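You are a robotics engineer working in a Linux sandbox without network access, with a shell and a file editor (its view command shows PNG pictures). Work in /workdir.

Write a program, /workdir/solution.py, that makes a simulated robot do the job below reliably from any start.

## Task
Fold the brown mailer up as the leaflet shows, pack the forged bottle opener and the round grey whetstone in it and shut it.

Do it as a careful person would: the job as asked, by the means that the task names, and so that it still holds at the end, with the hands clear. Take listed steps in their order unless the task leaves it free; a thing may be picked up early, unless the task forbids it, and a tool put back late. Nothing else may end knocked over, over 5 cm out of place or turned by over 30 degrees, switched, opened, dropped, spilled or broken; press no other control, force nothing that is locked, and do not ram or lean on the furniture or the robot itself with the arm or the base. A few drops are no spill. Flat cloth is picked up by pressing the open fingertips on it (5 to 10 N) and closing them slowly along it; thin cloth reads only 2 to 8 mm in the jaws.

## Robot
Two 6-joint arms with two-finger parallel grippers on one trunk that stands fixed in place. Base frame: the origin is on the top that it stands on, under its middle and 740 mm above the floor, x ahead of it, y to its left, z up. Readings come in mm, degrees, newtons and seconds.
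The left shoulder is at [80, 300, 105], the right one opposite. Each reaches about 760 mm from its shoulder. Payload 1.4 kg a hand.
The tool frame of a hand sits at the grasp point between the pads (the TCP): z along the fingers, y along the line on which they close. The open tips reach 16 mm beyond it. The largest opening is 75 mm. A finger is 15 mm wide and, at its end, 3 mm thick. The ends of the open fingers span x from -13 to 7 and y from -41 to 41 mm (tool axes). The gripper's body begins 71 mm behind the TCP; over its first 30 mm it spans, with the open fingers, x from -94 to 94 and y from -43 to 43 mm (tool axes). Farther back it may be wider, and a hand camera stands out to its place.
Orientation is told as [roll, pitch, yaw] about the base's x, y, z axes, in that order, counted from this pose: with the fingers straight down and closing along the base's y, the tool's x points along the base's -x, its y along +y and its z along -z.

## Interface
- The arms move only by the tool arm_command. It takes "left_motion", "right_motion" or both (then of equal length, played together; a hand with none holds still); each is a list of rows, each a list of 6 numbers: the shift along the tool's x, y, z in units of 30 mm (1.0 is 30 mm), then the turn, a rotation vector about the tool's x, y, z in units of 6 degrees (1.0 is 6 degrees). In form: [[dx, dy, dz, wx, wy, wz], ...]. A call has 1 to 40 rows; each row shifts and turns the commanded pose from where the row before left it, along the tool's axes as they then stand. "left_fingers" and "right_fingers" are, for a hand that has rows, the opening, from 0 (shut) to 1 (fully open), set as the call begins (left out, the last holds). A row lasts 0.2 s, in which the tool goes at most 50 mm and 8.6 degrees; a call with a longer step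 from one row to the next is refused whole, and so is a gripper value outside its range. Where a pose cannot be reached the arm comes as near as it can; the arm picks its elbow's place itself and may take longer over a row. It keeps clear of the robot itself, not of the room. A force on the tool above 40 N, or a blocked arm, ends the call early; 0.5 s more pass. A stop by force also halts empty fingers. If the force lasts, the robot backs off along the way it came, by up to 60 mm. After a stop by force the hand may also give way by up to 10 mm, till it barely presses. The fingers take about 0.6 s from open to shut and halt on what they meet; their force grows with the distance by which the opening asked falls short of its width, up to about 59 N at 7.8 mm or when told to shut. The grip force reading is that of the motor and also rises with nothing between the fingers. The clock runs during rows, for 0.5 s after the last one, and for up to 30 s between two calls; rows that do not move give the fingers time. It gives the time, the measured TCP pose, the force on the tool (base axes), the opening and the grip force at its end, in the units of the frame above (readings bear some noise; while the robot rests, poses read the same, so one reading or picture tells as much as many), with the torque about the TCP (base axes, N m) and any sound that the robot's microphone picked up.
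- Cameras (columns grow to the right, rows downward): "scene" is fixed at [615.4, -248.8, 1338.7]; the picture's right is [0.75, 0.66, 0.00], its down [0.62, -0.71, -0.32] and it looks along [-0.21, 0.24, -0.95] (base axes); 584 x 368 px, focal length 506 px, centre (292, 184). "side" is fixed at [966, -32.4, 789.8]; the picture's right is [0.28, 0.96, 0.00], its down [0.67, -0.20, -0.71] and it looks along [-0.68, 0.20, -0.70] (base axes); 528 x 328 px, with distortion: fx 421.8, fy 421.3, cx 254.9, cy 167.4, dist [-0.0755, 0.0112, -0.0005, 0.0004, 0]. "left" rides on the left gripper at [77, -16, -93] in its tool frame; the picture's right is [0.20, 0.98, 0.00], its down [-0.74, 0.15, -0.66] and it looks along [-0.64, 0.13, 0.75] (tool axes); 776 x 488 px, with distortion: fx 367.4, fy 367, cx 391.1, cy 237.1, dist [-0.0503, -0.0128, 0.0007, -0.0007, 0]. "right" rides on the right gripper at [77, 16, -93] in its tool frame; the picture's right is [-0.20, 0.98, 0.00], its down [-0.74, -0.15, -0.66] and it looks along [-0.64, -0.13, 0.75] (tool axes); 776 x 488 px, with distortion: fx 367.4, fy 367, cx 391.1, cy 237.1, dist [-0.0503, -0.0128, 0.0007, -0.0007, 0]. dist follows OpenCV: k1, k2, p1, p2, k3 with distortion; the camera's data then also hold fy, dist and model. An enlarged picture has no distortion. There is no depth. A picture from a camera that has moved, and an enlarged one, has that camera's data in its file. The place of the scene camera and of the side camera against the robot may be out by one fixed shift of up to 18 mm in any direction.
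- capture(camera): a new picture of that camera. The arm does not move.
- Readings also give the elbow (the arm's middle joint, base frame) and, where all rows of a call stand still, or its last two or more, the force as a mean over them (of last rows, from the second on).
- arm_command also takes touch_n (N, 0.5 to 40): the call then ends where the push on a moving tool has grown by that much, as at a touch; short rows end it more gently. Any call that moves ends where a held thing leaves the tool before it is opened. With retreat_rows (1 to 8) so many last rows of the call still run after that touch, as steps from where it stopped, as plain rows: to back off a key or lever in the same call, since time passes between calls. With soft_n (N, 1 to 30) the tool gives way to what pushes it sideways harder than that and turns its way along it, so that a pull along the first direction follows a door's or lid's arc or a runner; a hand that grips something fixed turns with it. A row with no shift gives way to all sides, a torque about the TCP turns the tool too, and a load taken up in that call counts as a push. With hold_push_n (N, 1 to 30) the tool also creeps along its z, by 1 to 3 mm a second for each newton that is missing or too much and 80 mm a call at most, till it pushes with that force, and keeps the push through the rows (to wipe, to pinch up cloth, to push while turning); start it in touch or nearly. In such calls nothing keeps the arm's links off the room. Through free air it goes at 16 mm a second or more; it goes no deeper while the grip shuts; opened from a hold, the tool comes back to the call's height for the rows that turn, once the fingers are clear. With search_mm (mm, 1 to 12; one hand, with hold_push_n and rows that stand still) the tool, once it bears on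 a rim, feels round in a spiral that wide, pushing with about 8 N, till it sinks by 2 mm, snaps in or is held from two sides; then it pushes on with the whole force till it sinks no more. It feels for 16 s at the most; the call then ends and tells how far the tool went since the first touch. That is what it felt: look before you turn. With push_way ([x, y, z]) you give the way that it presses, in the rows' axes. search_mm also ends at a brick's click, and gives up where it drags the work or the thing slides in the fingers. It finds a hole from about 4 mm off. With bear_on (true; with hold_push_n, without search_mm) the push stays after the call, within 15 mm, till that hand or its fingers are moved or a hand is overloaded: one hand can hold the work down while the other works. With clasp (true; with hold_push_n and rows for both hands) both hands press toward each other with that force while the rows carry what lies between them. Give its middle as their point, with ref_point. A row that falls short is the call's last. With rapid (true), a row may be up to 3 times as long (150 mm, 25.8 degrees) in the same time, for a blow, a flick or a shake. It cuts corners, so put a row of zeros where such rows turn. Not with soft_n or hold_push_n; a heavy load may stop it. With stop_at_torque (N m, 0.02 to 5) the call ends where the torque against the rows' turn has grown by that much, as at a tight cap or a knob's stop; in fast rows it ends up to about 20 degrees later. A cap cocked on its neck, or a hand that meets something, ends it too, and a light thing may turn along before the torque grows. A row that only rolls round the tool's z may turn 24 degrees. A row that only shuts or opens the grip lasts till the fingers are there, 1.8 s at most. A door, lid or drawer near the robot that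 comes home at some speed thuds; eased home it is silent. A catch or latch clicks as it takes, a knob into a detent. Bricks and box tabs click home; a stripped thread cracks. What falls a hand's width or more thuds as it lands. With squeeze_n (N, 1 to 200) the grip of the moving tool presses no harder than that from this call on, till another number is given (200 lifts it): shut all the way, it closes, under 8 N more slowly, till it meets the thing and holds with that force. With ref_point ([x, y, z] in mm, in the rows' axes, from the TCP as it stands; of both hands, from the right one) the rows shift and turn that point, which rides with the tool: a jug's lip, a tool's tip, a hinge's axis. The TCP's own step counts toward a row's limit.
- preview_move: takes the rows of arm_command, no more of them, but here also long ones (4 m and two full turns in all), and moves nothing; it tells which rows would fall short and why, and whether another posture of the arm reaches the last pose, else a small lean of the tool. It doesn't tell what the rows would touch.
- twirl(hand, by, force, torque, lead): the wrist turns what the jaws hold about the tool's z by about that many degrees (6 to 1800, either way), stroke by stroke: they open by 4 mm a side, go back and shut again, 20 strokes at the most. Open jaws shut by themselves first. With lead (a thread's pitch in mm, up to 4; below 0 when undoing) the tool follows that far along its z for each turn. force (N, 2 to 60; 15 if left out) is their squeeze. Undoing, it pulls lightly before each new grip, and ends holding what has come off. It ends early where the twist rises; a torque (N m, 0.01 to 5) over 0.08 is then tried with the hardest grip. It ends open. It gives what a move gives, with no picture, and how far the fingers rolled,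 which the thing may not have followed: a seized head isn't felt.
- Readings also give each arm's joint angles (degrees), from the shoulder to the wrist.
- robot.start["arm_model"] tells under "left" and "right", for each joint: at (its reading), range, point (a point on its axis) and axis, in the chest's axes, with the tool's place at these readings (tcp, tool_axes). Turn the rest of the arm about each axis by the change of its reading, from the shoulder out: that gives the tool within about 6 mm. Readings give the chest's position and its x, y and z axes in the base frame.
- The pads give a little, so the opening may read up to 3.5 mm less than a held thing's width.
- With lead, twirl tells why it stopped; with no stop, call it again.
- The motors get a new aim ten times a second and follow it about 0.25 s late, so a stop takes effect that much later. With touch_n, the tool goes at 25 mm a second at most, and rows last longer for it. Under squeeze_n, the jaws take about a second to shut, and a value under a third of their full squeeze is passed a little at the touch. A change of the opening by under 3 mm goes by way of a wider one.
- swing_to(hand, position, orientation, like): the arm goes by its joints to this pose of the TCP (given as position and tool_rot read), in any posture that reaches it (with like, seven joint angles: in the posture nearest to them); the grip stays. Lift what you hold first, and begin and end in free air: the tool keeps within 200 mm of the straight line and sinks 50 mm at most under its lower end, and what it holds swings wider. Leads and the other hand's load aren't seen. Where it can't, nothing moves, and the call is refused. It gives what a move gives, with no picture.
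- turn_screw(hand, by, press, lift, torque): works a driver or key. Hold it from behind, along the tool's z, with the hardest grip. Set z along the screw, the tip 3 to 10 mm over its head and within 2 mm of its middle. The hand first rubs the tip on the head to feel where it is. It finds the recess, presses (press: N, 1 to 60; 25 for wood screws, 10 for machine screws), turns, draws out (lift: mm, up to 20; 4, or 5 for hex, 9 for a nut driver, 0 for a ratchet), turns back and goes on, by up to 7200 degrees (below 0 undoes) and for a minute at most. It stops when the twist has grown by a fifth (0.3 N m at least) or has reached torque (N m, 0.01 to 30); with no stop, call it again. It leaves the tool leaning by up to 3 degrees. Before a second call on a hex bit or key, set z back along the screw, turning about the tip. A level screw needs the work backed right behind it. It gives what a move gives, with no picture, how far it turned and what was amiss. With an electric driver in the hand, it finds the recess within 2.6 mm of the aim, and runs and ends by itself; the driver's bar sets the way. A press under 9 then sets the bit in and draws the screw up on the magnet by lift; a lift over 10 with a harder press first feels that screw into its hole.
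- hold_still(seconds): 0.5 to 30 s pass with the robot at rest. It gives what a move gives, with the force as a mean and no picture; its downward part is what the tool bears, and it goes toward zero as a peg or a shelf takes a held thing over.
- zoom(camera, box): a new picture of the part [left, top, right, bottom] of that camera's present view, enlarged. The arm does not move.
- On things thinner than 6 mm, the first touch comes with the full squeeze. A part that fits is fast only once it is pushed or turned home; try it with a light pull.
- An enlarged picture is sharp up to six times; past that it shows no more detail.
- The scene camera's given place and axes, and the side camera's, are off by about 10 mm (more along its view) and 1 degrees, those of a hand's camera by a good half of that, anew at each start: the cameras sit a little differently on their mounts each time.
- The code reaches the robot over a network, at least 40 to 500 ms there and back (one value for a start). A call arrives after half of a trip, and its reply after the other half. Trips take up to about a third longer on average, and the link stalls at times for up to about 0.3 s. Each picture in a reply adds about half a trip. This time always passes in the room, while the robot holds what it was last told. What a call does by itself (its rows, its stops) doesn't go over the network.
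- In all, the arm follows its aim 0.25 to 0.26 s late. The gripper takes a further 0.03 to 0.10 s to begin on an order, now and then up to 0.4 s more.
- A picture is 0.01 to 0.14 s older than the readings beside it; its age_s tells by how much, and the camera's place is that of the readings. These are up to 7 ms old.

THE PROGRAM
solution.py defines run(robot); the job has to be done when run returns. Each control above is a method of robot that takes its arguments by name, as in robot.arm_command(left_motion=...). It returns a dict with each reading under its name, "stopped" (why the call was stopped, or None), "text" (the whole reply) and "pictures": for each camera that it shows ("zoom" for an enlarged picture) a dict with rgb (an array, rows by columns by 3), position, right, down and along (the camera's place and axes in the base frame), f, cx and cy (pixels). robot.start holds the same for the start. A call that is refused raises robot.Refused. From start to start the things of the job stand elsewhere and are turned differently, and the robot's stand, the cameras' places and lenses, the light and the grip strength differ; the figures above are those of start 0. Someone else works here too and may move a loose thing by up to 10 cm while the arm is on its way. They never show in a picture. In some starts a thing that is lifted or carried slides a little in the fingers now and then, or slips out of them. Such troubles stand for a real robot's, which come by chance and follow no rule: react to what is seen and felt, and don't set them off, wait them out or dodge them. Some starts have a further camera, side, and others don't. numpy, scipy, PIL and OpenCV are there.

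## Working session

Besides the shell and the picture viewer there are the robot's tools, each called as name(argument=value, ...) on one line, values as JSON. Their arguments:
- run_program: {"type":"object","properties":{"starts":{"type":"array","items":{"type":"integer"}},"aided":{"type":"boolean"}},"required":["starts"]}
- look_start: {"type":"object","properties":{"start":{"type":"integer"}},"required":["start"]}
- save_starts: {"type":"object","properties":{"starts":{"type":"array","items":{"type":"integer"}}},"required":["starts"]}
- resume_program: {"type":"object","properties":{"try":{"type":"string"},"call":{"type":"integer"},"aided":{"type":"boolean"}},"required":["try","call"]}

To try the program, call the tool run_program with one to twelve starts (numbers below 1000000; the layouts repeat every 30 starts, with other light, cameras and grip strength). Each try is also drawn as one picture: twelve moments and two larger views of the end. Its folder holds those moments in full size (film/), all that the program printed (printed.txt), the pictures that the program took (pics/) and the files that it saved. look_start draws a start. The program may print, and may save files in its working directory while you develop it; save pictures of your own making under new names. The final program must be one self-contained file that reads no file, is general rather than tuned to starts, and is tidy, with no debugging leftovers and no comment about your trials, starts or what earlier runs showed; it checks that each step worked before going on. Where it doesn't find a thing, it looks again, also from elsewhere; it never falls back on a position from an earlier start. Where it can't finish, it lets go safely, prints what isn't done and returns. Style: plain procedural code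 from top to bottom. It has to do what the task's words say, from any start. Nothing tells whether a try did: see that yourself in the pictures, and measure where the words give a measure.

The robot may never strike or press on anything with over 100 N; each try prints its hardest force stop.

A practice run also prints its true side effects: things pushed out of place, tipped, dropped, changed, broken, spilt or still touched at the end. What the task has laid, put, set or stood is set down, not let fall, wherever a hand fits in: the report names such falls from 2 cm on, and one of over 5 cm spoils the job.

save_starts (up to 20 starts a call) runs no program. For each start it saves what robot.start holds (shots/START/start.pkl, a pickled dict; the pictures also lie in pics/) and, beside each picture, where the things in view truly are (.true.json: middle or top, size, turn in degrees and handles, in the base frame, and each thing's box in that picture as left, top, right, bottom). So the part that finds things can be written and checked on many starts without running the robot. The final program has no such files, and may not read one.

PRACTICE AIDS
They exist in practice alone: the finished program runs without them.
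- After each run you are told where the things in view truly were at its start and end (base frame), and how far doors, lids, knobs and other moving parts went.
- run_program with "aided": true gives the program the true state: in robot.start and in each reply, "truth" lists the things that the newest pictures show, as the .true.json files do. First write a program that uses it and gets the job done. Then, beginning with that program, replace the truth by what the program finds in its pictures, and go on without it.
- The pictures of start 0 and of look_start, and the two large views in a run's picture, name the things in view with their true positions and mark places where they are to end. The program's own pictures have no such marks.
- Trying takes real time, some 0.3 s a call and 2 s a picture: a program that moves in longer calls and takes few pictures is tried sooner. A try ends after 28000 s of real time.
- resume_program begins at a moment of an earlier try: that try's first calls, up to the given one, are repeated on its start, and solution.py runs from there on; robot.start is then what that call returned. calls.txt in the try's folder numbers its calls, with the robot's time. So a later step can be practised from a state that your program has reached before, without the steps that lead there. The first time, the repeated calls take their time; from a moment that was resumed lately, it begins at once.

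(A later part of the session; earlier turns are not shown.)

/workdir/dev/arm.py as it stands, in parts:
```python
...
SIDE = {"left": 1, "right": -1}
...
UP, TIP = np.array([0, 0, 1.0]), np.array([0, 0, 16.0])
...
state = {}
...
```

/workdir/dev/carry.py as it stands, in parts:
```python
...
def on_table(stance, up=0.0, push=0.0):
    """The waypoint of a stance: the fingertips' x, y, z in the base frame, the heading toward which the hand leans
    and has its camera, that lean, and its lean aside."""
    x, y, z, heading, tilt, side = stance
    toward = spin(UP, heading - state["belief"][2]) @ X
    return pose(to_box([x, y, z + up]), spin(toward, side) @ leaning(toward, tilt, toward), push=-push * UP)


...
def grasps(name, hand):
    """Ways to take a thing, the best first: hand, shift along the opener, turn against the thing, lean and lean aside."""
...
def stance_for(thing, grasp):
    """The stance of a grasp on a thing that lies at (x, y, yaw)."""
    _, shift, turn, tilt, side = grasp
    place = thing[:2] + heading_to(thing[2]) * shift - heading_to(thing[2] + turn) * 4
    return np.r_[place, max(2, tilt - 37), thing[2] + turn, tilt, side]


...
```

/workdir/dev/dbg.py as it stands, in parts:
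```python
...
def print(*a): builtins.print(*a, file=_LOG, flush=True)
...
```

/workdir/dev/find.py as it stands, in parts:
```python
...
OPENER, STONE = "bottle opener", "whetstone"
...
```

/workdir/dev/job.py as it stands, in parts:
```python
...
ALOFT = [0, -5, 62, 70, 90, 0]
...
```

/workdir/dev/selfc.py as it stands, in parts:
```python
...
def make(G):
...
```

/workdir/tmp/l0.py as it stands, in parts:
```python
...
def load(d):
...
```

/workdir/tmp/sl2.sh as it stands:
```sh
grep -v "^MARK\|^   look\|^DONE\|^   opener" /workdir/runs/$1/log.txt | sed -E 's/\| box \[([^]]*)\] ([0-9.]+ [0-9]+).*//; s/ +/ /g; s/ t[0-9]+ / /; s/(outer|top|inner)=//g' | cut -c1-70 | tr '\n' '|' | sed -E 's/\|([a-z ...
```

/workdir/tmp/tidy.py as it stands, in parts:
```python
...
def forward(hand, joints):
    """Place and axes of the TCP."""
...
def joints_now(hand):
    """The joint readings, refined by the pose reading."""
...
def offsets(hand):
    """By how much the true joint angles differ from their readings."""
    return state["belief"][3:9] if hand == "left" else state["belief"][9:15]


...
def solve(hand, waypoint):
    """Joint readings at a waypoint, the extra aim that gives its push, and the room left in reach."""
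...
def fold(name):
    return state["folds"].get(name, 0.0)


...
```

```bash
cd /workdir; for s in 182 196; do tail -n 4 runs/078_start$s/log.txt | cut -c1-700; ls runs/078_start$s runs/078_start$s/film | head -40 | tr '\n' ' '; done; for s in 171 172 174 177 180 192; do bash tmp/sl2.sh 078_start$s 1 60 | grep -E "^(home|opened #[23])" | cut -c1-75; echo; done
```

```text
free #541 t1130 R [196  12  98] w0 off [1 0 1] | box [241  -2 -88] 2.0 0 inner+=88 top+=92 outer+=90 be+=90 fe+=89 wing+=96 ~back=91 ~front=89 inner-=86 ~lid=91 top-=93 be-=90 outer-=90 wing-=92 fe-=89 ~tuck=88
DONE shut the lid #541 t1130 | box [241  -2 -88] 2.0 0 inner+=88 top+=92 outer+=90 be+=90 fe+=89 wing+=96 ~back=91 ~front=89 inner-=86 ~lid=91 top-=93 be-=90 outer-=90 wing-=92 fe-=89 ~tuck=88
     opener [232   1  79] z12 t0 tstone [260 -53 -92] z12 t0 {'bottle opener': array([246. ,   0.6, 190. ]), 'whetstone': array([271.5, -48.4,   0. ])}
MARK s18 541
runs/078_start182: calls.txt film film.png fit_007.jpg fit_012.jpg fit_069.jpg fit_075.jpg fit_077.jpg fit_078.jpg fit_084.jpg fit_086.jpg fit_087.jpg fit_093.jpg fit_095.jpg fit_096.jpg fit_102.jpg fit_104.jpg fit_105.jpg fit_111.jpg fit_113.jpg fit_114.jpg fit_120.jpg fit_123.jpg fit_125.jpg fit_136.jpg fit_138.jpg fit_145.jpg fit_148.jpg fit_151.jpg fit_165.jpg fit_177.jpg fit_181.jpg fit_186.jpg fit_190.jpg fit_193.jpg fit_196.jpg fit_198.jpg fit_201.jpg fit_205.jpg free #520 t1001 R [196  -2  94] w0 off [ 3  0 -3] | box [236  -2 -92] 2.0 0 ~front=87 fe+=90 fe-=89 outer+=90 top+=77 inner+=102 outer-=90 be+=90 ~back=91 top-=80 inner-=99 be-=90 wing-=92 ~lid=88 ~tuck=91 wing+=91
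DONE shut the lid #520 t1001 | box [236  -2 -92] 2.0 0 ~front=87 fe+=90 fe-=89 outer+=90 top+=77 inner+=102 outer-=90 be+=90 ~back=91 top-=80 inner-=99 be-=90 wing-=92 ~lid=88 ~tuck=91 wing+=91
     opener [222 -26 -81] z12 t0 tstone [250  31  78] z12 t0 {'bottle opener': array([239.6, -22.5,  55. ]), 'whetstone': array([267.7,  30.2,   0. ])}
MARK s18 520
runs/078_start196: calls.txt film film.png fit_007.jpg fit_012.jpg fit_070.jpg fit_076.jpg fit_078.jpg fit_079.jpg fit_085.jpg fit_087.jpg fit_088.jpg fit_094.jpg fit_096.jpg fit_097.jpg fit_103.jpg fit_105.jpg fit_106.jpg fit_112.jpg fit_114.jpg fit_115.jpg fit_121.jpg fit_124.jpg fit_126.jpg fit_136.jpg fit_138.jpg fit_145.jpg fit_148.jpg fit_151.jpg fit_165.jpg fit_177.jpg fit_181.jpg fit_186.jpg fit_190.jpg fit_193.jpg fit_196.jpg fit_198.jpg fit_201.jpg fit_205.jpg opened #254 R [96 0 54] w26 off [ 2 -1 1] | 89.6 83.0 96.3 grip 0.4 26.3
home #257 R [95 -6 64] w0 off [ 1 -1 2] | 90.4 85.4 95.0 grip 42.0 0.0
home #260 R [ 89 -12 41] w0 off [ -3 -7 -21] | 89.6 93.7 86.5 grip 42.0 0.0
opened #294 L [-94 -5 56] w27 off [-1 -2 2] | 89.6 79.8 99.4 grip 0.1 26.6
home #297 L [-94 -9 64] w0 off [ 0 -4 2] | 90.3 89.3 91.2 grip 42.9 0.0
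home #300 L [-92 -8 64] w0 off [-1 -3 2] | 90.4 93.9 86.5 grip 42.6 0.0

opened #254 R [95 -3 53] w26 off [ 0 -2 2] | 89.6 80.7 99.4 grip 0.1 26.1
home #257 R [95 -7 61] w0 off [ 1 -2 -1] | 90.3 88.6 91.8 grip 39.4 0.0
home #260 R [92 -7 59] w0 off [ 1 -2 -3] | 89.6 92.8 87.6 grip 38.9 0.0
opened #295 L [-93 -3 51] w26 off [ 2 -1 -1] | 89.6 81.7 98.6 grip 0.6 26.3
home #298 L [-93 -6 64] w0 off [ 1 -1 2] | 90.4 94.0 86.4 grip 37.3 0.0
home #301 L [-89 -13 42] w0 off [ 2 -8 -20] | 89.5 92.8 86.5 grip 36.8 0.0

opened #254 R [93 -4 56] w27 off [ 0 -2 0] | 89.6 80.1 99.1 grip 0.0 26.9
home #257 R [95 -7 64] w0 off [ 1 -2 2] | 90.4 90.3 90.2 grip 35.9 0.0
home #260 R [92 -8 62] w0 off [ 0 -3 0] | 90.3 93.9 86.6 grip 35.7 0.0
opened #295 L [-96 -2 50] w26 off [-2 -1 0] | 89.6 79.9 100.4 grip 0.0 26.0
home #298 L [-96 -9 63] w0 off [-2 -4 1] | 89.6 87.4 93.1 grip 40.8 0.0
home #301 L [-91 -11 63] w0 off [ 0 -6 1] | 89.5 92.4 88.1 grip 40.8 0.0

opened #253 R [96 0 55] w26 off [3 0 2] | 89.6 79.6 99.6 grip 0.1 26.3
home #256 R [95 -5 62] w0 off [1 0 0] | 89.7 91.0 89.4 grip 44.5 0.0
home #259 R [93 -7 62] w0 off [ 1 -2 0] | 90.4 93.7 86.7 grip 44.4 0.0
opened #294 L [-95 -2 54] w26 off [0 0 1] | 89.6 80.8 99.5 grip 0.1 26.2
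home #297 L [-92 -6 66] w0 off [ 2 -1 4] | 90.3 94.0 86.4 grip 44.6 0.1
home #300 L [-90 -7 64] w0 off [ 2 -2 2] | 90.2 94.2 86.2 grip 44.5 0.1

opened #244 R [93 0 57] w26 off [0 1 2] | 89.6 79.9 99.3 grip 0.1 26.0
home #247 R [94 -6 63] w0 off [ 0 -1 1] | 90.0 91.0 89.5 grip 45.2 0.2
home #250 R [92 -7 61] w0 off [ 0 -2 -1] | 89.6 94.2 86.3 grip 45.6 0.2
opened #285 L [-94 -4 60] w26 off [-1 -1 3] | 89.6 80.2 99.0 grip 0.0 26.0
home #288 L [-95 -8 68] w0 off [-1 -3 6] | 90.4 89.2 91.2 grip 45.3 0.0
home #291 L [-93 -8 68] w0 off [-1 -3 6] | 90.0 94.5 85.9 grip 45.3 0.0

opened #254 R [94 -1 53] w26 off [ 2 -1 1] | 89.6 81.2 98.3 grip 0.0 26.4
home #257 R [96 -8 63] w0 off [ 2 -3 1] | 89.6 81.3 98.0 grip 41.1 0.0
home #260 R [90 -7 62] w0 off [-1 -2 0] | 90.4 94.0 86.5 grip 41.5 0.0
opened #295 L [-95 0 43] w26 off [ 0 1 -2] | 89.6 80.7 99.6 grip 0.1 25.6
home #298 L [-94 -6 63] w0 off [ 0 -1 1] | 90.4 92.8 87.7 grip 41.3 0.3
home #301 L [-91 -6 61] w0 off [ 0 -1 -1] | 90.2 94.2 86.2 grip 41.6 0.3
```

```bash
cd /workdir; grep -E "grasp|near|Trouble|search|park" runs/078_start170/log.txt | cut -c1-130 | head -30; echo; grep -E "grasp|near|Trouble|search|park" runs/078_start194/log.txt | cut -c1-130 | head; echo; grep -E "grasp|near|Trouble|search|park" runs/078_start173/log.txt | cut -c1-130 | head -40; cat runs/078_start170/calls.txt | awk '{print $2,$3}' | sed -n 50,760p | cut -d' ' -f2 | uniq -c | head -40 | tr '\n' ' '
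```

```text
   search bottle opener (array([  20., -148.,   90.]), np.float32(0.8527603))
   search whetstone (array([488., 344.,   0.]), np.float32(0.8394306))
   grasp bottle opener ('left', 8, 0, 8, 0) 0.5
   near [  16. -148.   85.] 0.6954183 [  20. -148.   90.]
   grasp bottle opener ('right', 8, 180, 8, 20) 1
   near [  16. -146.   90.] 0.6239758 [  16. -148.   85.]
   grasp bottle opener ('left', 8, 0, 8, 0) 0
   near [  16. -148.   85.] 0.6880229 [  16. -146.   90.]
   grasp bottle opener ('left', 8, 0, 17, 20) 1
   near [  18. -146.   85.] 0.5584829 [  16. -148.   85.]
   grasp bottle opener ('left', 8, 0, 8, 0) 1
   near [  18. -148.   90.] 0.6077927 [  18. -146.   85.]
   grasp bottle opener ('left', 8, 0, 8, -20) 0
   near [  16. -150.   85.] 0.583945 [  18. -148.   90.]
Trouble: the bottle opener is still in the way.
   grasp bottle opener ('left', 8, 0, 8, -10) 0
   near [  16. -150.   85.] 0.62066334 [  16. -150.   85.]
   grasp bottle opener ('left', 8, 0, 8, -10) 0
   near [  16. -148.   85.] 0.6193032 [  16. -150.   85.]
   grasp bottle opener ('right', 8, 180, 8, 20) 1
   near [  16. -146.   90.] 0.62060827 [  16. -148.   85.]
   grasp bottle opener ('left', 8, 0, 8, 0) 0
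   near [  16. -148.   85.] 0.68264514 [  16. -146.   90.]
   grasp bottle opener ('right', 8, 180, 8, 20) 1
   near [  16. -146.   90.] 0.62530595 [  16. -148.   85.]
   grasp bottle opener ('left', 8, 0, 8, 0) 0
   near [  16. -148.   85.] 0.67672294 [  16. -146.   90.]
Trouble: the bottle opener is still in the way.
   grasp bottle opener ('right', 8, 180, 8, 20) 1
   near [  16. -144.   90.] 0.6134852 [  16. -148.   85.]

   search bottle opener (array([ 72., -44.,  45.]), np.float32(0.8472942))
   search whetstone (array([652., 288.,   0.]), np.float32(0.8729312))
Trouble: the bottle opener is out of reach.
Trouble: the bottle opener is out of reach.
Trouble: the bottle opener is out of reach.
Trouble: the bottle opener is out of reach.

   search bottle opener (array([156., -24., 120.]), np.float32(0.8054513))
   search whetstone (array([680., 332.,   0.]), np.float32(0.8734782))
   grasp bottle opener ('left', 8, 0, 25, 0) 1
   near [154. -20. 120.] 0.7919299 [156. -24. 120.]
   park [ 530.   380.  -170.3] 65.35029750198777
nearer #156 t278 R [ 21 -42  37] w3 off [-4  9  3] | box [199   4 -91] 2.0 1 front=89
   grasp bottle opener ('left', 8, 0, 25, 0) 1
   near [522.8 381.1 190. ] 0.8968322 [ 524.8  379.1 -170.3]
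   grasp whetstone ('left', 0, np.float64(-177.0454201759403), 42, 0) 1
   near [674. 352.   0.] 0.8454838 [680. 332.   0.]
   grasp whetstone ('left', 0, np.float64(-150.15914032433585), 42, 0) 1
   near [704. 398.   0.] 0.7529846 [674. 352.   0.]
   grasp whetstone ('left', 0, np.float64(-171.34745820888529), 46, 0) 1
   near [702. 400.   0.] 0.8266511 [704. 398.   0.]
   grasp whetstone ('left', 0, np.float64(-171.14656750562898), 46, 0) 1
   near [716. 400.   0.] 0.8097086 [702. 400.   0.]
   grasp whetstone ('left', 0, np.float64(-171.33261282004452), 46, 0) 1
   near [738. 404.   0.] 0.7897556 [716. 400.   0.]
Trouble: the whetstone is out of reach.
Trouble: the whetstone is out of reach.
Trouble: the whetstone is out of reach.
Trouble: the whetstone is out of reach.
    711 s 
```

```bash
cd /workdir; cat dev/arm.py; cat dev/selfc.py; sed -n 50,60p runs/078_start170/calls.txt | cut -c1-200
```

```text
# The arms: joint ranges, stiffness (N mm per radian) and link lengths.
SIDE = {"left": 1, "right": -1}
RANGE = np.array([[-148, 173], [-88, 118], [2, 175], [-88, 88], [2, 178], [-118, 118]], float)
STIFFNESS = np.array([80, 80, 80, 10, 10, 10]) * 1e3
UPPER, FORE, FORE_BEND, WRIST, TOOL = 264.0, 252.24, np.radians(13.76), 74.0, np.array([44.1, 0, 165.9])
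UP, TIP = np.array([0, 0, 1.0]), np.array([0, 0, 16.0])
FINGER = [(16, -5, 5, 0, 2.5), (0, -13, 7, 0, 4.5), (-10, -24, 7, 0, 6.5), (-20, -35, 7, 0, 10),
          (-35, -52, 8, 0, 16.5), (-57, -85, 10, 0, 26)]
state = {}


def about(i, angle):
    """Rotation about the x, y or z axis, in radians."""
    m, j, k = np.eye(3), (i + 1) % 3, (i + 2) % 3
    m[j, j] = m[k, k] = np.cos(angle)
    m[k, j], m[j, k] = np.sin(angle), -np.sin(angle)
    return m


def turn_of(matrix):
    """Rotation vector in degrees."""
    return np.degrees(Rotation.from_matrix(matrix).as_rotvec())


def forward(hand, joints):
    """Place and axes of the TCP."""
    s, q = SIDE[hand], np.radians(joints)
    a, b, c = q[1], q[1] + q[2] - FORE_BEND, q[1] + q[2] + q[3]
    swing = about(2, -s * q[0])
    wrist = swing @ [20 + UPPER * np.sin(a) + FORE * np.sin(b) + WRIST * np.sin(c), 0,
                     UPPER * np.cos(a) + FORE * np.cos(b) + WRIST * np.cos(c)] + [60, 300 * s, 105]
    axes = swing @ about(1, c) @ about(0, -s * (q[4] - np.pi / 2)) @ about(2, -s * q[5])
    return wrist + axes @ TOOL, axes


def inverse(hand, place, axes):
    """Joint angles for a pose of the TCP, and by how much they stay within reach."""
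    s = SIDE[hand]
    w = place - axes @ TOOL - [60, 300 * s, 105]
    swing = np.arctan2(w[1], w[0])
    m = about(2, -swing) @ axes
    pitch = np.arctan2(m[0, 2], m[2, 2]) % (2 * np.pi)
    r, z = np.hypot(w[0], w[1]) - 20 - WRIST * np.sin(pitch), w[2] - WRIST * np.cos(pitch)
    bend = np.arccos(np.clip((r * r + z * z - UPPER ** 2 - FORE ** 2) / (2 * UPPER * FORE), -1, 1))
    lift = np.arctan2(r, z) - np.arctan2(FORE * np.sin(bend), UPPER + FORE * np.cos(bend))
    q = np.degrees([-s * swing, lift, bend + FORE_BEND, pitch - lift - bend - FORE_BEND,
                    np.pi / 2 - s * np.arcsin(np.clip(-m[1, 2], -1, 1)), -s * np.arctan2(m[1, 0], m[1, 1])])
    return q, min(np.min(q - RANGE[:, 0]), np.min(RANGE[:, 1] - q), UPPER + FORE - np.hypot(r, z))


def jacobian(hand, joints, point):
    """Shift of a point of the tool (mm) and the tool's turn (degrees) for one degree of each joint."""
    place, axes = forward(hand, joints)
    columns = []
    for step in np.eye(6) * 0.01:
        p, r = forward(hand, joints + step)
        d = r @ axes.T
        columns.append(np.r_[p + r @ point - place - axes @ point, np.degrees([d[2, 1], d[0, 2], d[1, 0]])] / 0.01)
    return np.array(columns).T


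def call(name, **arguments):
    """One call to the robot; keeps the newest readings and counts the clicks that it hears."""
    try:
        reply = getattr(state["robot"], name)(**arguments)
    except state["robot"].Refused as refusal:
        raise Stuck("a call was refused: %s" % refusal)
    if "left_position" in reply:
        state["reply"] = reply
        state["clicks"] += reply["text"].count("click")
    return reply


def joints_read(hand):
    return np.delete(np.array(state["reply"][hand + "_joint angles"], float), 2)


def joints_now(hand):
    """The joint readings, refined by the pose reading."""
    reply = state["reply"]
    axes = Rotation.from_euler("xyz", reply[hand + "_tool_rot"], degrees=True).as_matrix() @ np.diag([-1.0, 1, -1])
    q = joints_read(hand)
    p, r = forward(hand, q)
    slope = jacobian(hand, q, np.zeros(3))
    miss = np.r_[reply[hand + "_position"] - p, turn_of(axes @ r.T)]
    weight = np.diag([1, 1, 1, 4, 4, 4]) / 0.3 ** 2
    return q + np.linalg.solve(slope.T @ weight @ slope + np.eye(6) / 0.12 ** 2, slope.T @ weight @ miss)


def offsets(hand):
    """By how much the true joint angles differ from their readings."""
    return state["belief"][3:9] if hand == "left" else state["belief"][9:15]


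def box_frame():
    x, y, yaw = state["belief"][:3]
    return np.array([x, y, 0.0]), spin(UP, yaw)


def width(hand):
    return state["reply"][hand + "_width"]


def hand_pose(hand, point=TIP):
    """Where a point of the tool truly is, and the tool's axes, in the box's frame."""
    p, r = forward(hand, joints_now(hand) + offsets(hand))
    centre, frame = box_frame()
    return frame.T @ (p + r @ point - centre), frame.T @ r


def pose(place, axes, point=TIP, push=(0, 0, 0)):
    """A waypoint in the box's frame: that point of the tool at that place, pushing with that force."""
    return np.array(place, float), axes, np.array(point, float), np.array(push, float)


def pointing(z, x):
    """Tool axes with the fingers along z and the camera's side toward x."""
    z = unit(z)
    x = unit(np.array(x, float) - z * np.dot(x, z))
    return np.stack([x, np.cross(z, x), z], 1)


def solve(hand, waypoint):
    """Joint readings at a waypoint, the extra aim that gives its push, and the room left in reach."""
    place, axes, point, push = waypoint
    centre, frame = box_frame()
    q, room = inverse(hand, centre + frame @ (place - axes @ point), frame @ axes)
    extra = np.zeros(6)
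    if push.any():
        extra = np.degrees(np.degrees(jacobian(hand, q, point)[:3].T @ (frame @ push)) / STIFFNESS)
    q = q - offsets(hand)
    return q, extra, min(room, inverse(hand, *forward(hand, q + extra))[1])


def within_range(hand, waypoint, extra):
    """Joint readings for a waypoint. At the end of a joint's range the point stays in place and the tool turns."""
    q, _, room = solve(hand, waypoint)
    low, high = RANGE[:, 0] + 1 - extra, RANGE[:, 1] - 1 - extra
    if room < -25:
        raise Stuck("the %s arm cannot reach that far" % hand)
    if np.all((low < q) & (q < high)):
        return q
    place, axes = forward(hand, q)

    def miss(x):
        p, r = forward(hand, x)
        return np.r_[p - place + (r - axes) @ waypoint[2], turn_of(r @ axes.T) / 2]

    print("   RANGE", hand, q)
    return least_squares(miss, np.clip(q, low + 0.1, high - 0.1), bounds=(low, high), xtol=1e-4).x


def trace(hand, waypoints, step, turn):
    """Joint goals and extra aims, one for each row, along straight lines through the waypoints."""
    p, r = forward(hand, state["goal"][hand] + offsets(hand))
    centre, frame = box_frame()
    p, r, had, out = frame.T @ (p - centre), frame.T @ r, state["extra"][hand], []
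    for place, axes, point, push in waypoints:
        start, rotation = p + r @ point, turn_of(axes @ r.T)
        extra = solve(hand, (place, axes, point, push))[1]
        count = int(np.ceil(max(np.linalg.norm(place - start) / step, np.linalg.norm(rotation) / turn,
                                np.abs(extra - had).max() / 2.5, 1)))
        for t in np.arange(1, count + 1) / count:
            between = pose(start + t * (place - start), Rotation.from_rotvec(np.radians(rotation * t)).as_matrix() @ r, point)
            out.append((within_range(hand, between, had + t * (extra - had)), had + t * (extra - had)))
        p, r, had = place - axes @ point, axes, extra
    return out


def take_stock(hand):
    """Takes the measured pose as the commanded one, as the robot does at the start and after a stop."""
    q = joints_now(hand)
    state["goal"][hand], state["aim"][hand] = q, forward(hand, q)
    state["extra"][hand], state["lead"][hand] = np.zeros(6), np.zeros(6)


def play(plans, fingers=None, rest=0, retries=1, **options):
    """Runs joint goals on one or both arms, leading each joint by its friction. After a jolt it goes on once."""
    fingers, count = fingers or {}, max(len(plan) for plan in plans.values())
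    aims = {}
    for hand, plan in plans.items():
        plan = plan or [(state["goal"][hand], state["extra"][hand])]
        at, lead, aims[hand] = joints_now(hand), state["lead"][hand], []
        if state["extra"][hand].any():
            at = state["goal"][hand]
        for q, extra in plan + plan[-1:] * (max(count, 1) - len(plan)):
            moving = np.abs(q - at) > 0.1
            lead = np.where(moving, np.sign(q - at), lead)
            at = np.where(moving, q, at)
            aims[hand].append(np.clip(q + extra + lead * state["slack"][hand] + state["bias"][hand],
                                      RANGE[:, 0] + 0.5, RANGE[:, 1] - 0.5))
        state["goal"][hand], state["extra"][hand], state["lead"][hand] = *plan[-1], lead
    rows = {hand: [] for hand in plans}
    for i in range(max(count, 1)):
        ends = {hand: forward(hand, aims[hand][i]) for hand in plans}
        parts = max(int(max(np.linalg.norm(ends[h][0] - state["aim"][h][0]) / 48,
                            np.linalg.norm(turn_of(state["aim"][h][1].T @ ends[h][1])) / 8.4)) + 1 for h in plans)
        for hand in plans:
            (p, r), (p1, r1) = state["aim"][hand], ends[hand]
            rotation = turn_of(r.T @ r1) / parts
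            for _ in range(parts):
                rows[hand].append([float(v) for v in np.r_[r.T @ (p1 - p) / parts / 30, rotation / 6]])
                r = r @ Rotation.from_rotvec(np.radians(rotation)).as_matrix()
            state["aim"][hand] = ends[hand]
    for hand in plans:
        rows[hand] += [[0.0] * 6] * rest
    for first in range(0, len(rows[hand]), 40):
        arguments = {h + "_motion": rows[h][first:first + 40] for h in plans}
        arguments.update({h + "_fingers": float(np.clip(mm / 75, 0, 1)) for h, mm in fingers.items()})
        reply = call("arm_command", **arguments, **options)
        if reply["stopped"] or "out of reach" in reply["text"]:
            why = reply["stopped"] or "out of reach"
            nearly = all(np.linalg.norm(reply[hand + "_position"] - forward(hand, state["goal"][hand])[0]) < 14 for hand in plans)
            plans = {hand: plans.get(hand) or [(state["goal"][hand], state["extra"][hand])] for hand in (SIDE if reply["stopped"] else plans)}
            for hand in plans:
                take_stock(hand)
            if "touch_n" in options or not reply["stopped"] and nearly:
                return
            left_go, jolted = "left the tool" in why, "passed its limit" in why
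            if left_go and state["carrying"]:
                raise Stuck("the %s slipped out of the fingers" % state["carrying"][0])
            if not left_go and not (jolted and retries):
                raise Stuck("a move was stopped: " + why[:90])
            done = max(min(range(len(plan)), key=lambda i: np.abs(plan[i][0] - state["goal"][hand]).max()) for hand, plan in plans.items())
            return play({hand: plan[min(done, len(plan) - 1):] for hand, plan in plans.items()}, fingers, rest, retries - jolted, **options)


def move(hand, waypoints, opening=None, step=20, turn=6, rest=0, **options):
    """Moves one hand along straight lines; step and turn are those of a row of 0.2 s."""
    play({hand: trace(hand, waypoints, step, turn)}, None if opening is None else {hand: opening}, rest, **options)


def swing(goals, fingers=None):
    """Moves hands through free air to lists of joint angles."""
    plans = {}
    for hand, stations in goals.items():
        q, plans[hand] = state["goal"][hand], []
        for goal in np.array(stations, float):
            count = int(np.abs((goal - q) / [5, 5, 6, 7, 7, 8]).max()) + 2
            plans[hand] += [(q + (goal - q) * t, np.zeros(6)) for t in np.arange(1, count + 1) / count]
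            q = goal
    play(plans, fingers)


def travel(waypoints, fingers=None):
    """Moves hands through free air, joint by joint."""
    swing({hand: [within_range(hand, waypoint, 0) for waypoint in way] for hand, way in waypoints.items()}, fingers)


class Stuck(Exception):
    """A step that cannot be done."""
"""margin to the controller's own-body check, from a capsule fit to previews"""
import pickle,numpy as np
def make(G):
    about,SIDE,UPPER,FORE,WRIST,TOOL,FB=[G[k] for k in('about','SIDE','UPPER','FORE','WRIST','TOOL','FORE_BEND')]
    x=pickle.load(open('/workdir/tmp/caps.pkl','rb')); N='base plate link1 upper fore wrist wmotor motor railA railB fingA fingB cam stalk post pole'.split(); Lk=[0,0,1,2,3,4,4,6,6,6,6,6,6,6,-1,-1]
    hand=N[5:14]; mov=N[4:14]
    PB=[((h,a),(h,b)) for h in SIDE for a in hand for b in N[:4]]+[((h,a),(h,b)) for h in SIDE for a in mov for b in N[14:]]+[(('right',a),('left',b)) for a in mov for b in mov]
    ix=lambda k:N.index(k[1])+(16 if k[0]=='right' else 0); I=np.array([[ix(a),ix(b)] for a,b in PB]); r=np.r_[x[:,6],x[:,6]]
    def ends(hand,q):
        s,q=SIDE[hand],np.radians(q); a,b,c=q[1],q[1]+q[2]-FB,q[1]+q[2]+q[3]; sw=about(2,-s*q[0]); o=np.array([60,300*s,105.]); sh=o+sw@[20,0,0]
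        Ra,Rb,Rc=sw@about(1,a),sw@about(1,b),sw@about(1,c); el=sh+Ra[:,2]*UPPER; w1=el+Rb[:,2]*FORE; w2=w1+Rc[:,2]*WRIST; Ry=Rc@about(0,-s*(q[4]-np.pi/2)); Rt=Ry@about(2,-s*q[5]); M=np.diag([1,-s,1.])
        F=[(o,M),(o,sw@M),(sh,Ra@M),(w1,Rb@M),(w2,Rc@M),(w2,Ry@M),(w2+Rt@TOOL,Rt@M),(np.zeros(3),M)]
        return np.array([[F[l][0]+F[l][1]@p[k:k+3] for k in(0,3)] for l,p in zip(Lk,x)])
    def margin(ql,qr):
        E=np.r_[ends('left',ql),ends('right',qr)]; a,b,c,d=E[I[:,0],0],E[I[:,0],1],E[I[:,1],0],E[I[:,1],1]
        u,v,w=b-a,d-c,a-c; A,B,C,D,Ee=[np.sum(p*q,-1) for p,q in((u,u),(u,v),(v,v),(u,w),(v,w))]
        s=np.clip((B*Ee-C*D)/(A*C-B*B+1e-9),0,1); t=np.clip((B*s+Ee)/(C+1e-9),0,1); s=np.clip((B*t-D)/(A+1e-9),0,1)
        m=np.linalg.norm(w+s[:,None]*u-t[:,None]*v,axis=-1)-r[I[:,0]]-r[I[:,1]]; i=m.argmin()
        return m[i],'%s %s/%s %s'%(*PB[i][0],*PB[i][1])
    return margin
50 96.5 s capture
51 100.5 s arm_command
52 102.8 s arm_command
53 103.2 s preview_move
54 103.3 s preview_move
55 108.2 s arm_command
56 108.4 s capture
57 108.7 s preview_move
58 113.4 s arm_command
59 114.5 s arm_command
60 114.9 s preview_move
```

```bash
cd /workdir; grep -n -A14 "grasp whetstone" runs/078_start173/log.txt | cut -c1-170 | head -40; grep -E "tstone" runs/078_start173/log.txt | cut -c1-60 | uniq; ls runs/078_start173/pics | tail -22 | tr '\n' ' '; cat tmp/m1.py | head -30
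```

```text
223:   grasp whetstone ('left', 0, np.float64(-177.0454201759403), 42, 0) 1
224-   near [674. 352.   0.] 0.8454838 [680. 332.   0.]
225:   grasp whetstone ('left', 0, np.float64(-150.15914032433585), 42, 0) 1
226-   near [704. 398.   0.] 0.7529846 [674. 352.   0.]
227:   grasp whetstone ('left', 0, np.float64(-171.34745820888529), 46, 0) 1
228-   near [702. 400.   0.] 0.8266511 [704. 398.   0.]
229:   grasp whetstone ('left', 0, np.float64(-171.14656750562898), 46, 0) 1
230-   near [716. 400.   0.] 0.8097086 [702. 400.   0.]
231:   grasp whetstone ('left', 0, np.float64(-171.33261282004452), 46, 0) 1
232-   near [738. 404.   0.] 0.7897556 [716. 400.   0.]
233-Trouble: the whetstone is out of reach.
234-RETRY #381 t767 | box [247   0 -90] 2.0 0 fe-=89 ~front=86 fe+=89 outer-=90 top-=93 inner-=86 wing-=1 be+=89 ~back=86 outer+=90 top+=93 inner+=86 be-=89
235-   RANGE right [ -3.6 -11.8 101.9  88.3  67.1 -72.2]
236-   RANGE right [ -4.8 -11.1  98.7  91.2  67.1 -73.6]
237-   RANGE right [ -4.8 -10.2  95.   94.1  67.1 -73.6]
238-   RANGE right [ -4.8  -9.2  91.1  96.9  67.1 -73.6]
239-   again scene [242.8   1.1 -92. ] 0.70568055
240-   look left 391 good 715 0.79 chg [-0.5  0.4 -2.   0.7 -2.9 -2.5] box [250.    2.9 -90.2] dq [-0.4  1.5 -1.4  1.   2.  -0.5] front=87(0) back=85(0)
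241-   look right 392 good 718 0.83 chg [-1.4  1.  -2.3 -0.5  2.3 -2.7] box [249.5   2.8 -89.7] dq [ 0.1  1.1 -0.9 -0.6 -0.7  0.7] front=91(1) back=86(0)
242-Trouble: the whetstone is out of reach.
243-RETRY #395 t792 | box [247   0 -90] 2.0 0 fe-=89 ~front=86 fe+=89 outer-=90 top-=93 inner-=86 wing-=1 be+=89 ~back=86 outer+=90 top+=93 inner+=86 be-=89
244-   RANGE right [ -0.5 -14.5 103.2  88.2  68.5 -70.6]
245-   RANGE right [ -1.8 -13.8 100.1  91.2  68.4 -72. ]
   search whetstone (array([680., 332.,   0.]), np.float32(0
     opener [153 -24 120] z9 t0 tstone [680 334 178] z9 t0 {
     opener [ 531  373 -170] z9 t0 tstone [680 334 178] z9 t
DONE set the whetstone aside #66 t129 | box [357 115  22] 2.
     opener [ 531  373 -170] z9 t0 tstone [680 334 178] z9 t
     opener [231   0  76] z12 t0 tstone [680 334 178] z9 t0 
   grasp whetstone ('left', 0, np.float64(-177.0454201759403
   grasp whetstone ('left', 0, np.float64(-150.1591403243358
   grasp whetstone ('left', 0, np.float64(-171.3474582088852
   grasp whetstone ('left', 0, np.float64(-171.1465675056289
   grasp whetstone ('left', 0, np.float64(-171.3326128200445
Trouble: the whetstone is out of reach.
Not done: pack the whetstone
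410_left.json 410_left.png 422_left.json 422_left.png 434_scene.json 434_scene.png 436_left.json 436_left.png 437_right.json 437_right.png 448_scene.json 448_scene.png 450_left.json 450_left.png 451_right.json 451_right.png 462_scene.json 462_scene.png 464_left.json 464_left.png 465_right.json 465_right.png import sys,pickle,numpy as np
sys.path.insert(0,'/workdir/dev'); import selfc
exec(open('/workdir/dev/clear.py').read())
def say(*a): pass
shot=fine=mark=say
exec(open('/workdir/dev/fold.py').read())
M=selfc.make(globals())
for run,n in (('070_start136',220),('070_start125',170),('070_start138',161),('070_start120',161),('070_start133',173)):
    L=pickle.load(open(f'/workdir/runs/{run}/log.pkl','rb'))
    S=[l for l in L if l[0]==n][0][3]; state.update(S)
    s=-1; hand='left'; sy=-1; wall='front'; name='front ear-'
    stance=[(42, -13, 110), (44, -13, 110), (46, -13, 110), (48, -13, 112), (48, -13, 115)]
    def behind(angle, off=3.0, push=0.0, shift=(0, 0, 0)):
        place, panel = on_panel(name, {name: angle}, s * 129, sy * 74.5, off)
        axes = posed(s, *[np.interp(angle, (0, 35, 70, 105, 140), values) for values in zip(*stance)])
        return pose(place + np.array(shift) * [s, 1, 1], axes, push=push * panel[:, 2])
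    plan=trace(hand,[pose([195 * s, sy * 45, 70], behind(0)[1]), behind(0, 18, 0, (42, 0, 26)),behind(0,16),behind(0)],25,8)
    print(run,state['belief'][:3],offsets('left'))
    print('  ',[ (round(M(q,state['goal']['right'])[0]),) [0] for q,_ in plan], M(plan[8][0],state['goal']['right'])[1], behind(0, 18, 0, (42, 0, 26))[0])
```

```bash
cd /workdir; ls runs/078_start173/pics | grep png | tr '\n' ' ' | tail -c 400; sed -n '335,362p' runs/078_start173/calls.txt | cut -c1-150 | tr '\n' '|'; head -c 600 runs/078_start173/printed.txt; cat dev/dbg.py | head -60
```

```text
238_left.png 240_left.png 243_left.png 248_left.png 253_right.png 267_left.png 269_left.png 295_right.png 298_right.png 303_left.png 317_right.png 339_left.png 341_left.png 355_left.png 362_left.png 372_left.png 378_left.png 391_left.png 397_left.png 410_left.png 422_left.png 434_scene.png 436_left.png 437_right.png 448_scene.png 450_left.png 451_right.png 462_scene.png 464_left.png 465_right.png 335 672.9 s arm_command|336 673.1 s capture|337 673.4 s preview_move|338 676.4 s arm_command|339 677.6 s arm_command|340 678.9 s arm_command|341 680.4 s arm_command|342 682.8 s arm_command|343 688.5 s arm_command|344 689.7 s arm_command|345 690.6 s arm_command|346 690.8 s preview_move|347 696.8 s arm_command|348 697.0 s capture|349 703.0 s arm_command|350 704.1 s arm_command|351 705.2 s arm_command|352 705.4 s preview_move|353 711.2 s arm_command|354 711.4 s capture|355 711.7 s preview_move|356 715.2 s arm_command|357 716.6 s arm_command|358 717.8 s arm_command|359 719.1 s arm_command|360 721.7 s arm_command|361 727.6 s arm_command|362 728.7 s arm_command|

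# ---- development only ----
import os, builtins, pickle, copy, base64, zlib, time as _time
np.set_printoptions(precision=1, suppress=True, linewidth=220)
_LOG = open('log.txt', 'w'); _D = {'n': 0, 'log': [], 'truth': {}, 'looks': 0}
def print(*a): builtins.print(*a, file=_LOG, flush=True)
def _note(r):
    for t in r.get('truth') or []: _D['truth'][t['name'].replace('brown mailer ', '')] = dict(t, n=_D['n'])
_call = call
def call(name, **a):
    r = _call(name, **a); _D['n'] += 1; _note(r)
    rem = [l for l in r['text'].split('\n') if l and not l.startswith(('stops so far', 'time', 'left_', 'right_', 'chest', 'left joints', 'right joints'))] if name == 'arm_command' else []
    if rem: print('   REMARK', _D['n'], rem)
    _D['log'].append([_D['n'], name, {k: v for k, v in r.items() if k != 'pictures'}, snap()])
    if len(_D['log']) % 10 == 0: dump()
    return r
def snap(): return copy.deepcopy({k: v for k, v in state.items() if k != 'robot'} | {'reply': {k: v for k, v in state['reply'].items() if k not in ('pictures', 'truth', 'arm_model')}})
def dump(): pickle.dump(_D['log'], open('log.pkl', 'wb'))
TN = {'front wall': 'front', 'back wall': 'back', 'lid': 'lid', 'tuck flap': 'tuck'}
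for _s, _t in (('right', '+'), ('left', '-')):
    for _a, _b in (('outer wall', 'outer'), ('wall top', 'top'), ('inner wall', 'inner'), ('front ear', 'front ear'), ('back ear', 'back ear'), ('lid wing', 'wing')):
        TN[_s + ' ' + _a] = _b + _t
def true_folds(): return {TN[k]: t['now'] for k, t in _D['truth'].items() if k in TN}
def true_box(): b = _D['truth']['brown mailer']; return np.array([*b['centre'][:2], b['yaw']])
def say(tag='', *hands):
    out = [tag, '#%d' % _D['n'], 't%.0f' % state['reply']['time']]
    for h in hands:
        p, r = hand_pose(h); out += [h[0].upper(), p.round().astype(int), 'w%.0f' % width(h), 'off', (p - hand_goal(h)).round().astype(int)]
    if 'brown mailer' in _D['truth']:
        b = _D['truth']['brown mailer']
        out += ['| box', true_box().astype(int), b['centre'][2], b['tilt'], ' '.join('%s%s=%.0f' % ('' if t['n'] == _D['n'] else '~', TN[k].replace('front ear', 'fe').replace('back ear', 'be'), t['now']) for k, t in _D['truth'].items() if k in TN and abs(t['now']) > 0.9)]
    print(*out)
def mark(name): _D['log'][-1][3] = snap(); print('MARK', name, _D['n']); dump()
def restore(robot, blob):
    _D['n'], s, _D['truth'] = pickle.loads(zlib.decompress(base64.b64decode(blob))); state.update({'clicks': 0, 'locked': set(), 'misses': dict.fromkeys(SIDE, 0), **s}); state['robot'] = robot
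_look = look
def look(hand, *a, **k):
    fit = _look(hand, *a, **k)
    _D['log'][-1][3] = snap()
    if fit is None: print('   look', hand, _D['n'], 'FAILED'); return None
    im = fit['camera']['rgb'][:, :, ::-1].copy()
    for u, g in zip(*fit['marks']): cv2.circle(im, (int(round(u[0] * 16)), int(round(u[1] * 16))), 18, (0, 255, 0) if g else (0, 0, 255), -1, cv2.LINE_AA, 4)
    cv2.putText(im, '%d %s' % (_D['n'], hand), (5, 24), 0, 0.8, (0, 255, 255), 2); cv2.imwrite('fit_%03d.jpg' % _D['n'], im)
    loose = (a[0] if a else k.get('loose')) or {}
    print('   look', hand, _D['n'], 'good', fit['good'], '%.2f' % fit['share'], 'chg', fit['change'][:6], 'box', state['belief'][:3], 'dq', offsets(hand), ' '.join('%s=%.0f(%.0f)' % (n, fit['folds'][n], s) for n, s in zip(loose, fit['sd'][6:])))
    return fit
def shot(*a, **k): pass
def force(h):
    q = joints_now(h); dq = state['goal'][h] + state['extra'][h] - q
    return box_frame()[1].T @ np.linalg.lstsq(np.degrees(jacobian(h, q, TIP)[:3]).T[:5] / STIFFNESS[:5, None], np.radians(dq)[:5], rcond=None)[0]
def fine(t):
    F = true_folds()
    if 'top' + t in F: print('       ', ' '.join('%s=%.1f' % (k, F[k + t]) for k in ('outer', 'top', 'inner')), 'grip', state['reply'][HAND[1 if t == '+' else -1] + '_grip_force'], state['reply'][HAND[1 if t == '+' else -1] + '_width'])
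def things_true():
    return ' '.join('%s %s z%d t%d'%(k[-6:],np.r_[t['centre'][:2],t['yaw']].astype(int),t['centre'][2],t.get('tilt',0)) for k,t in _D['truth'].items() if k[-6:] in('opener','tstone'))
```

```bash
cd /workdir; cat > tmp/q1.py <<'E'
import sys,pickle,numpy as np
exec(open('/workdir/dev/clear.py').read())
L=pickle.load(open('/workdir/runs/078_start173/log.pkl','rb'))
for n,name,r,S in L:
    if 335<=n<=379 and name=='arm_command':
        state.update(S)
        p,a=forward('left',joints_now('left')+offsets('left')); t=p+a@TIP
        g=forward('left',state['goal']['left']+offsets('left')); g=g[0]+g[1]@TIP
        T=[np.round(x['centre']) for x in r.get('truth',[]) if 'stone' in x['name']]
        print(n,t.round(),g.round(),r['left_width'],np.round(r['left_contact_force']),T,r['stopped'])
print(offsets('left'))
E
python3 tmp/q1.py; python3 - <<'E'
import cv2,numpy as np
ims=[cv2.imread('/workdir/runs/078_start173/pics/%s_left.png'%n) for n in ('339','341','355','362')]
ims=[cv2.resize(i,(582,366)) for i in ims if i is not None]
cv2.imwrite('/workdir/tmp/v.png',np.vstack([np.hstack(ims[:2]),np.hstack(ims[2:4])]))
E
```

```text
335 [581. 327.  49.] [582. 327.  50.] 74.4 [-4. -1. -1.] [array([680., 334.,   9.])] None
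338 [676. 352.  23.] [678. 352.  25.] 74.4 [-1.  0.  1.] [array([717., 390.,   9.])] None
339 [676. 355.   5.] [678. 352.   5.] 74.4 [2. 1. 0.] [array([717., 390.,   9.])] None
340 [676. 350.   4.] [678. 352.   5.] 0.1 [-2. -0.  0.] [array([717., 390.,   9.])] None
341 [678. 352.   5.] [678. 352.   5.] 74.6 [2. 1. 0.] [array([717., 390.,   9.])] None
342 [582. 328.  50.] [582. 327.  50.] 74.6 [-5.  0. -1.] [array([717., 390.,   9.])] None
343 [298. 228.  96.] [297. 227.  96.] 74.6 [0. 0. 1.] [array([717., 390.,   9.])] None
344 [298. 226.  94.] [297. 227.  96.] 74.6 [-1. -1. -1.] [array([717., 390.,   9.])] None
345 [296. 226.  96.] [297. 227.  96.] 74.6 [ 0.  0. -1.] [array([717., 390.,   9.])] None
347 [576. 342.  50.] [577. 343.  50.] 74.6 [-4. -1. -2.] [array([717., 390.,   9.])] None
349 [298. 227.  97.] [297. 227.  96.] 74.6 [2. 0. 0.] [array([717., 390.,   9.])] None
350 [296. 226.  94.] [297. 227.  96.] 74.6 [0. 1. 1.] [array([717., 390.,   9.])] None
351 [296. 227.  96.] [297. 227.  96.] 74.6 [ 1.  1. -1.] [array([717., 390.,   9.])] None
353 [575. 379.  50.] [575. 378.  50.] 74.6 [-7. -1. -1.] [array([717., 390.,   9.])] None
356 [702. 400.  28.] [706. 401.  29.] 74.6 [1. 1. 2.] [array([717., 390.,   9.])] None
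357 [704. 402.  10.] [706. 401.   9.] 74.6 [-1. -1.  1.] [array([717., 390.,   9.])] None
358 [707. 402.  13.] [706. 401.   9.] 0.0 [-4. -1. -0.] [array([731., 390.,   9.])] None
359 [705. 400.   8.] [706. 401.   9.] 74.7 [-0. -0.  0.] [array([731., 390.,   9.])] None
360 [575. 378.  49.] [575. 378.  50.] 74.7 [2. 0. 0.] [array([731., 390.,   9.])] None
361 [295. 226.  96.] [297. 227.  96.] 74.7 [1. 1. 1.] [array([731., 390.,   9.])] None
362 [296. 227.  94.] [297. 227.  96.] 74.7 [-2.  0. -1.] [array([731., 390.,   9.])] None
363 [295. 227.  93.] [297. 227.  96.] 74.7 [-1.  0. -1.] [array([731., 390.,   9.])] None
365 [572. 381.  50.] [574. 380.  50.] 74.7 [-4. -1. -2.] [array([731., 390.,   9.])] None
368 [718. 400.  31.] [720. 401.  29.] 74.7 [-2. -0. -0.] [array([731., 390.,   9.])] None
369 [718. 402.   5.] [720. 401.   9.] 74.7 [4. 1. 0.] [array([731., 390.,   9.])] None
370 [721. 399.  11.] [720. 401.   9.] 0.1 [ 3.  1. -0.] [array([753., 393.,   9.])] None
371 [720. 401.   7.] [720. 401.   9.] 74.7 [1. 1. 1.] [array([753., 393.,   9.])] None
372 [571. 379.  48.] [574. 380.  50.] 74.7 [-1. -0. -2.] [array([753., 393.,   9.])] None
373 [298. 228.  95.] [297. 227.  96.] 74.7 [1. 0. 1.] [array([753., 393.,   9.])] None
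374 [298. 226.  96.] [297. 227.  96.] 74.7 [ 0.  0. -0.] [array([753., 393.,   9.])] None
375 [297. 226.  94.] [297. 227.  96.] 74.7 [ 0. -0.  0.] [array([753., 393.,   9.])] None
377 [571. 378.  50.] [572. 378.  50.] 74.7 [-6. -1. -2.] [array([753., 393.,   9.])] None
379 [298. 227.  96.] [297. 227.  96.] 74.7 [2. 1. 0.] [array([753., 393.,   9.])] None
[-0.5  1.4 -1.8  0.9  1.6 -0.4]
```

View /workdir/tmp/v.png

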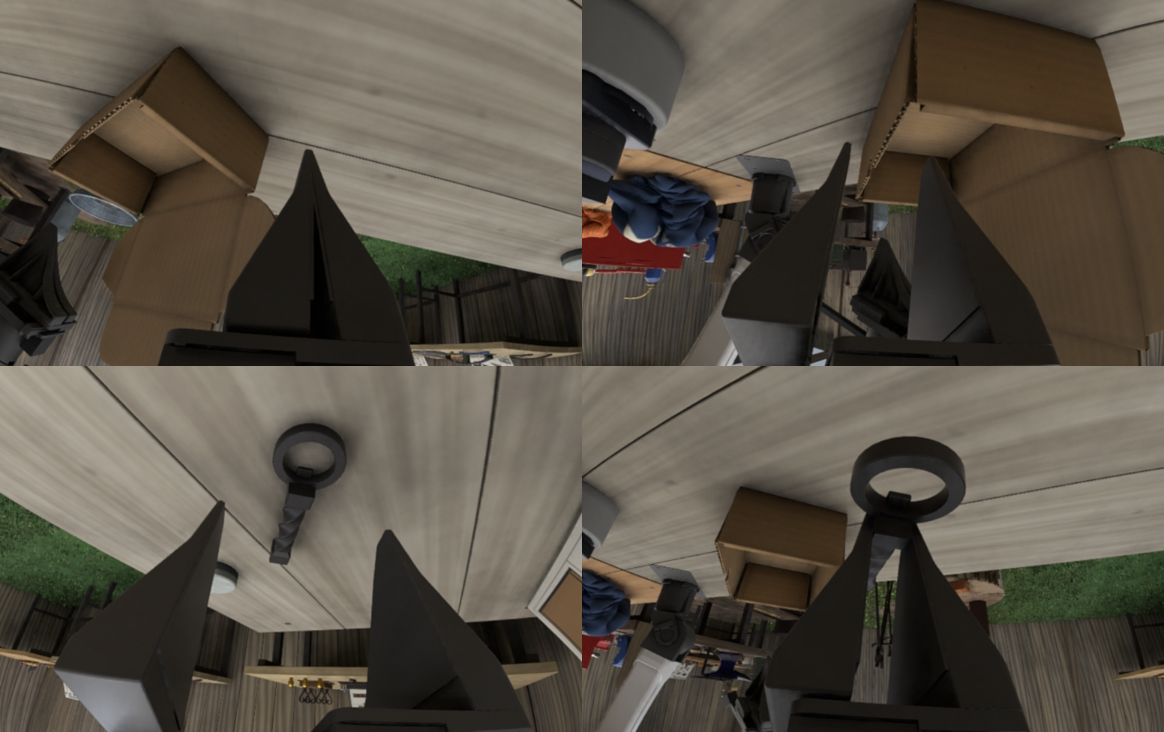

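```bash
cd /workdir; cat > tmp/q2.py <<'E'
import sys,pickle,glob,numpy as np,re
rows=[]
for d in sorted(glob.glob('/workdir/runs/07[0-8]_*')+glob.glob('/workdir/runs/06[89]_*')):
    try: L=pickle.load(open(d+'/log.pkl','rb'))
    except Exception: continue
    T=None
    for i,(n,name,r,S) in enumerate(L[:-1]):
        for x in r.get('truth') or []:
            if 'stone' in x['name']: T=np.array(x['centre'][:2])
        if name=='capture' and L[i+1][1]=='preview_move' and 'whetstone' not in S.get('things',{'whetstone':0}) and 'whetstone' in L[i+1][3]['things']:
            f=L[i+1][3]['things']['whetstone'][:2]; foot=np.array([60,300*np.sign(f[1])]); u=(T-foot)/np.linalg.norm(T-foot)
            rows.append((np.linalg.norm(T-foot),(f-T)@u,np.cross(u,f-T),d[-12:]))
for r in sorted(rows): print('%.0f %.0f %.0f %s'%r,end=' | ')
E
python3 tmp/q2.py 2>&1 | tail -3
cat > tmp/q3.py <<'E'
import sys,pickle,numpy as np
sys.path.insert(0,'/workdir/dev'); import selfc
exec(open('/workdir/dev/clear.py').read())
def say(*a): pass
shot=fine=mark=say
exec(open('/workdir/dev/fold.py').read());exec(open('/workdir/dev/carry.py').read())
M=selfc.make(globals())
for run,n,places in (('078_start194',52,[(72,-44,45),(61,-53,45)]),('078_start170',52,[(20,-148,90),(16,-148,85)])):
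    L=pickle.load(open(f'/workdir/runs/{run}/log.pkl','rb')); S=[l for l in L if l[0]>=n and 'ground' in l[3]][0][3]; state.update(S)
    print(run,[ (x['centre'],x['yaw']) for l in L[:8] for x in l[2].get('truth',[]) if 'opener' in x['name']][:1])
    for pl in places:
        state['things'][OPENER]=np.array(pl,float)
        for hand in SIDE:
            out=[]
            G=grasps(OPENER,hand)
            for i,g in enumerate(G):
                st=stance_for(state['things'][OPENER],g); q=solve(hand,on_table(st))[0]
                m=M(q,ALOFT) if hand=='left' else M(ALOFT,q)
                out.append((round(m[0]),i,g[1:],m[1]))
            print(pl,hand,len(G),'first',[o[0] for o in out[:25]]); print('    best',sorted(out)[::-1][:4])
E
python3 tmp/q3.py
```

```text
/workdir/tmp/q2.py:12: DeprecationWarning: Arrays of 2-dimensional vectors are deprecated. Use arrays of 3-dimensional vectors instead. (deprecated in NumPy 2.0)
  rows.append((np.linalg.norm(T-foot),(f-T)@u,np.cross(u,f-T),d[-12:]))
156 -8 -3 074_start146 | 163 -6 2 070_start138 | 170 6 -4 074_start166 | 170 6 -4 078_start196 | 182 -9 -1 074_start148 | 188 -3 -1 078_start184 | 191 -2 2 078_start184 | 193 -2 2 078_start184 | 194 3 -13 068_start107 | 194 13 13 078_start177 | 196 -2 1 078_start184 | 200 -6 2 078_start171 | 200 -3 6 074_start141 | 201 -4 0 078_start184 | 201 -3 1 078_start184 | 201 -3 -1 078_start184 | 203 -2 2 078_start184 | 205 -3 2 /068_start96 | 206 -3 -2 078_start184 | 209 -4 -1 078_start184 | 210 -2 1 078_start184 | 212 -2 -0 078_start184 | 215 -2 -0 078_start184 | 217 -3 -2 078_start184 | 219 -4 -1 078_start184 | 219 -2 -0 078_start184 | 221 -1 -1 078_start184 | 225 -3 -2 078_start184 | 225 -3 -2 078_start184 | 266 -7 -1 070_start138 | 285 1 -7 074_start141 | 287 -2 -7 078_start171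 | 372 0 8 068_start112 | 417 5 9 078_start172 | 431 -1 12 070_start120 | 434 2 9 078_start180 | 460 -6 19 068_start101 | 473 2 7 /070_start97 | 529 -8 25 078_start174 | 542 -8 25 074_start165 | 544 9 -16 070_start125 | 544 -5 8 078_start182 | 546 -7 7 070_start121 | 552 -12 13 070_start123 | 564 20 -8 078_start192 | 573 -2 -16 068_start119 | 575 4 -6 070_start133 | 590 -10 1 /068_start99 | 590 1 6 /070_start69 | 592 9 18 068_start104 | 594 13 -7 070_start130 | 627 13 -1 070_start128 | 630 -14 7 078_start173 | 649 3 25 074_start169 | 663 -14 12 078_start173 | 677 -14 12 078_start173 | Traceback (most recent call last):
  File "/workdir/tmp/q3.py", line 6, in <module>
    exec(open('/workdir/dev/fold.py').read());exec(open('/workdir/dev/carry.py').read())
                                              ~~~~^^^^^^^^^^^^^^^^^^^^^^^^^^^^^^^^^^^^^^
  File "<string>", line 4, in <module>
NameError: name 'OPENER' is not defined
```

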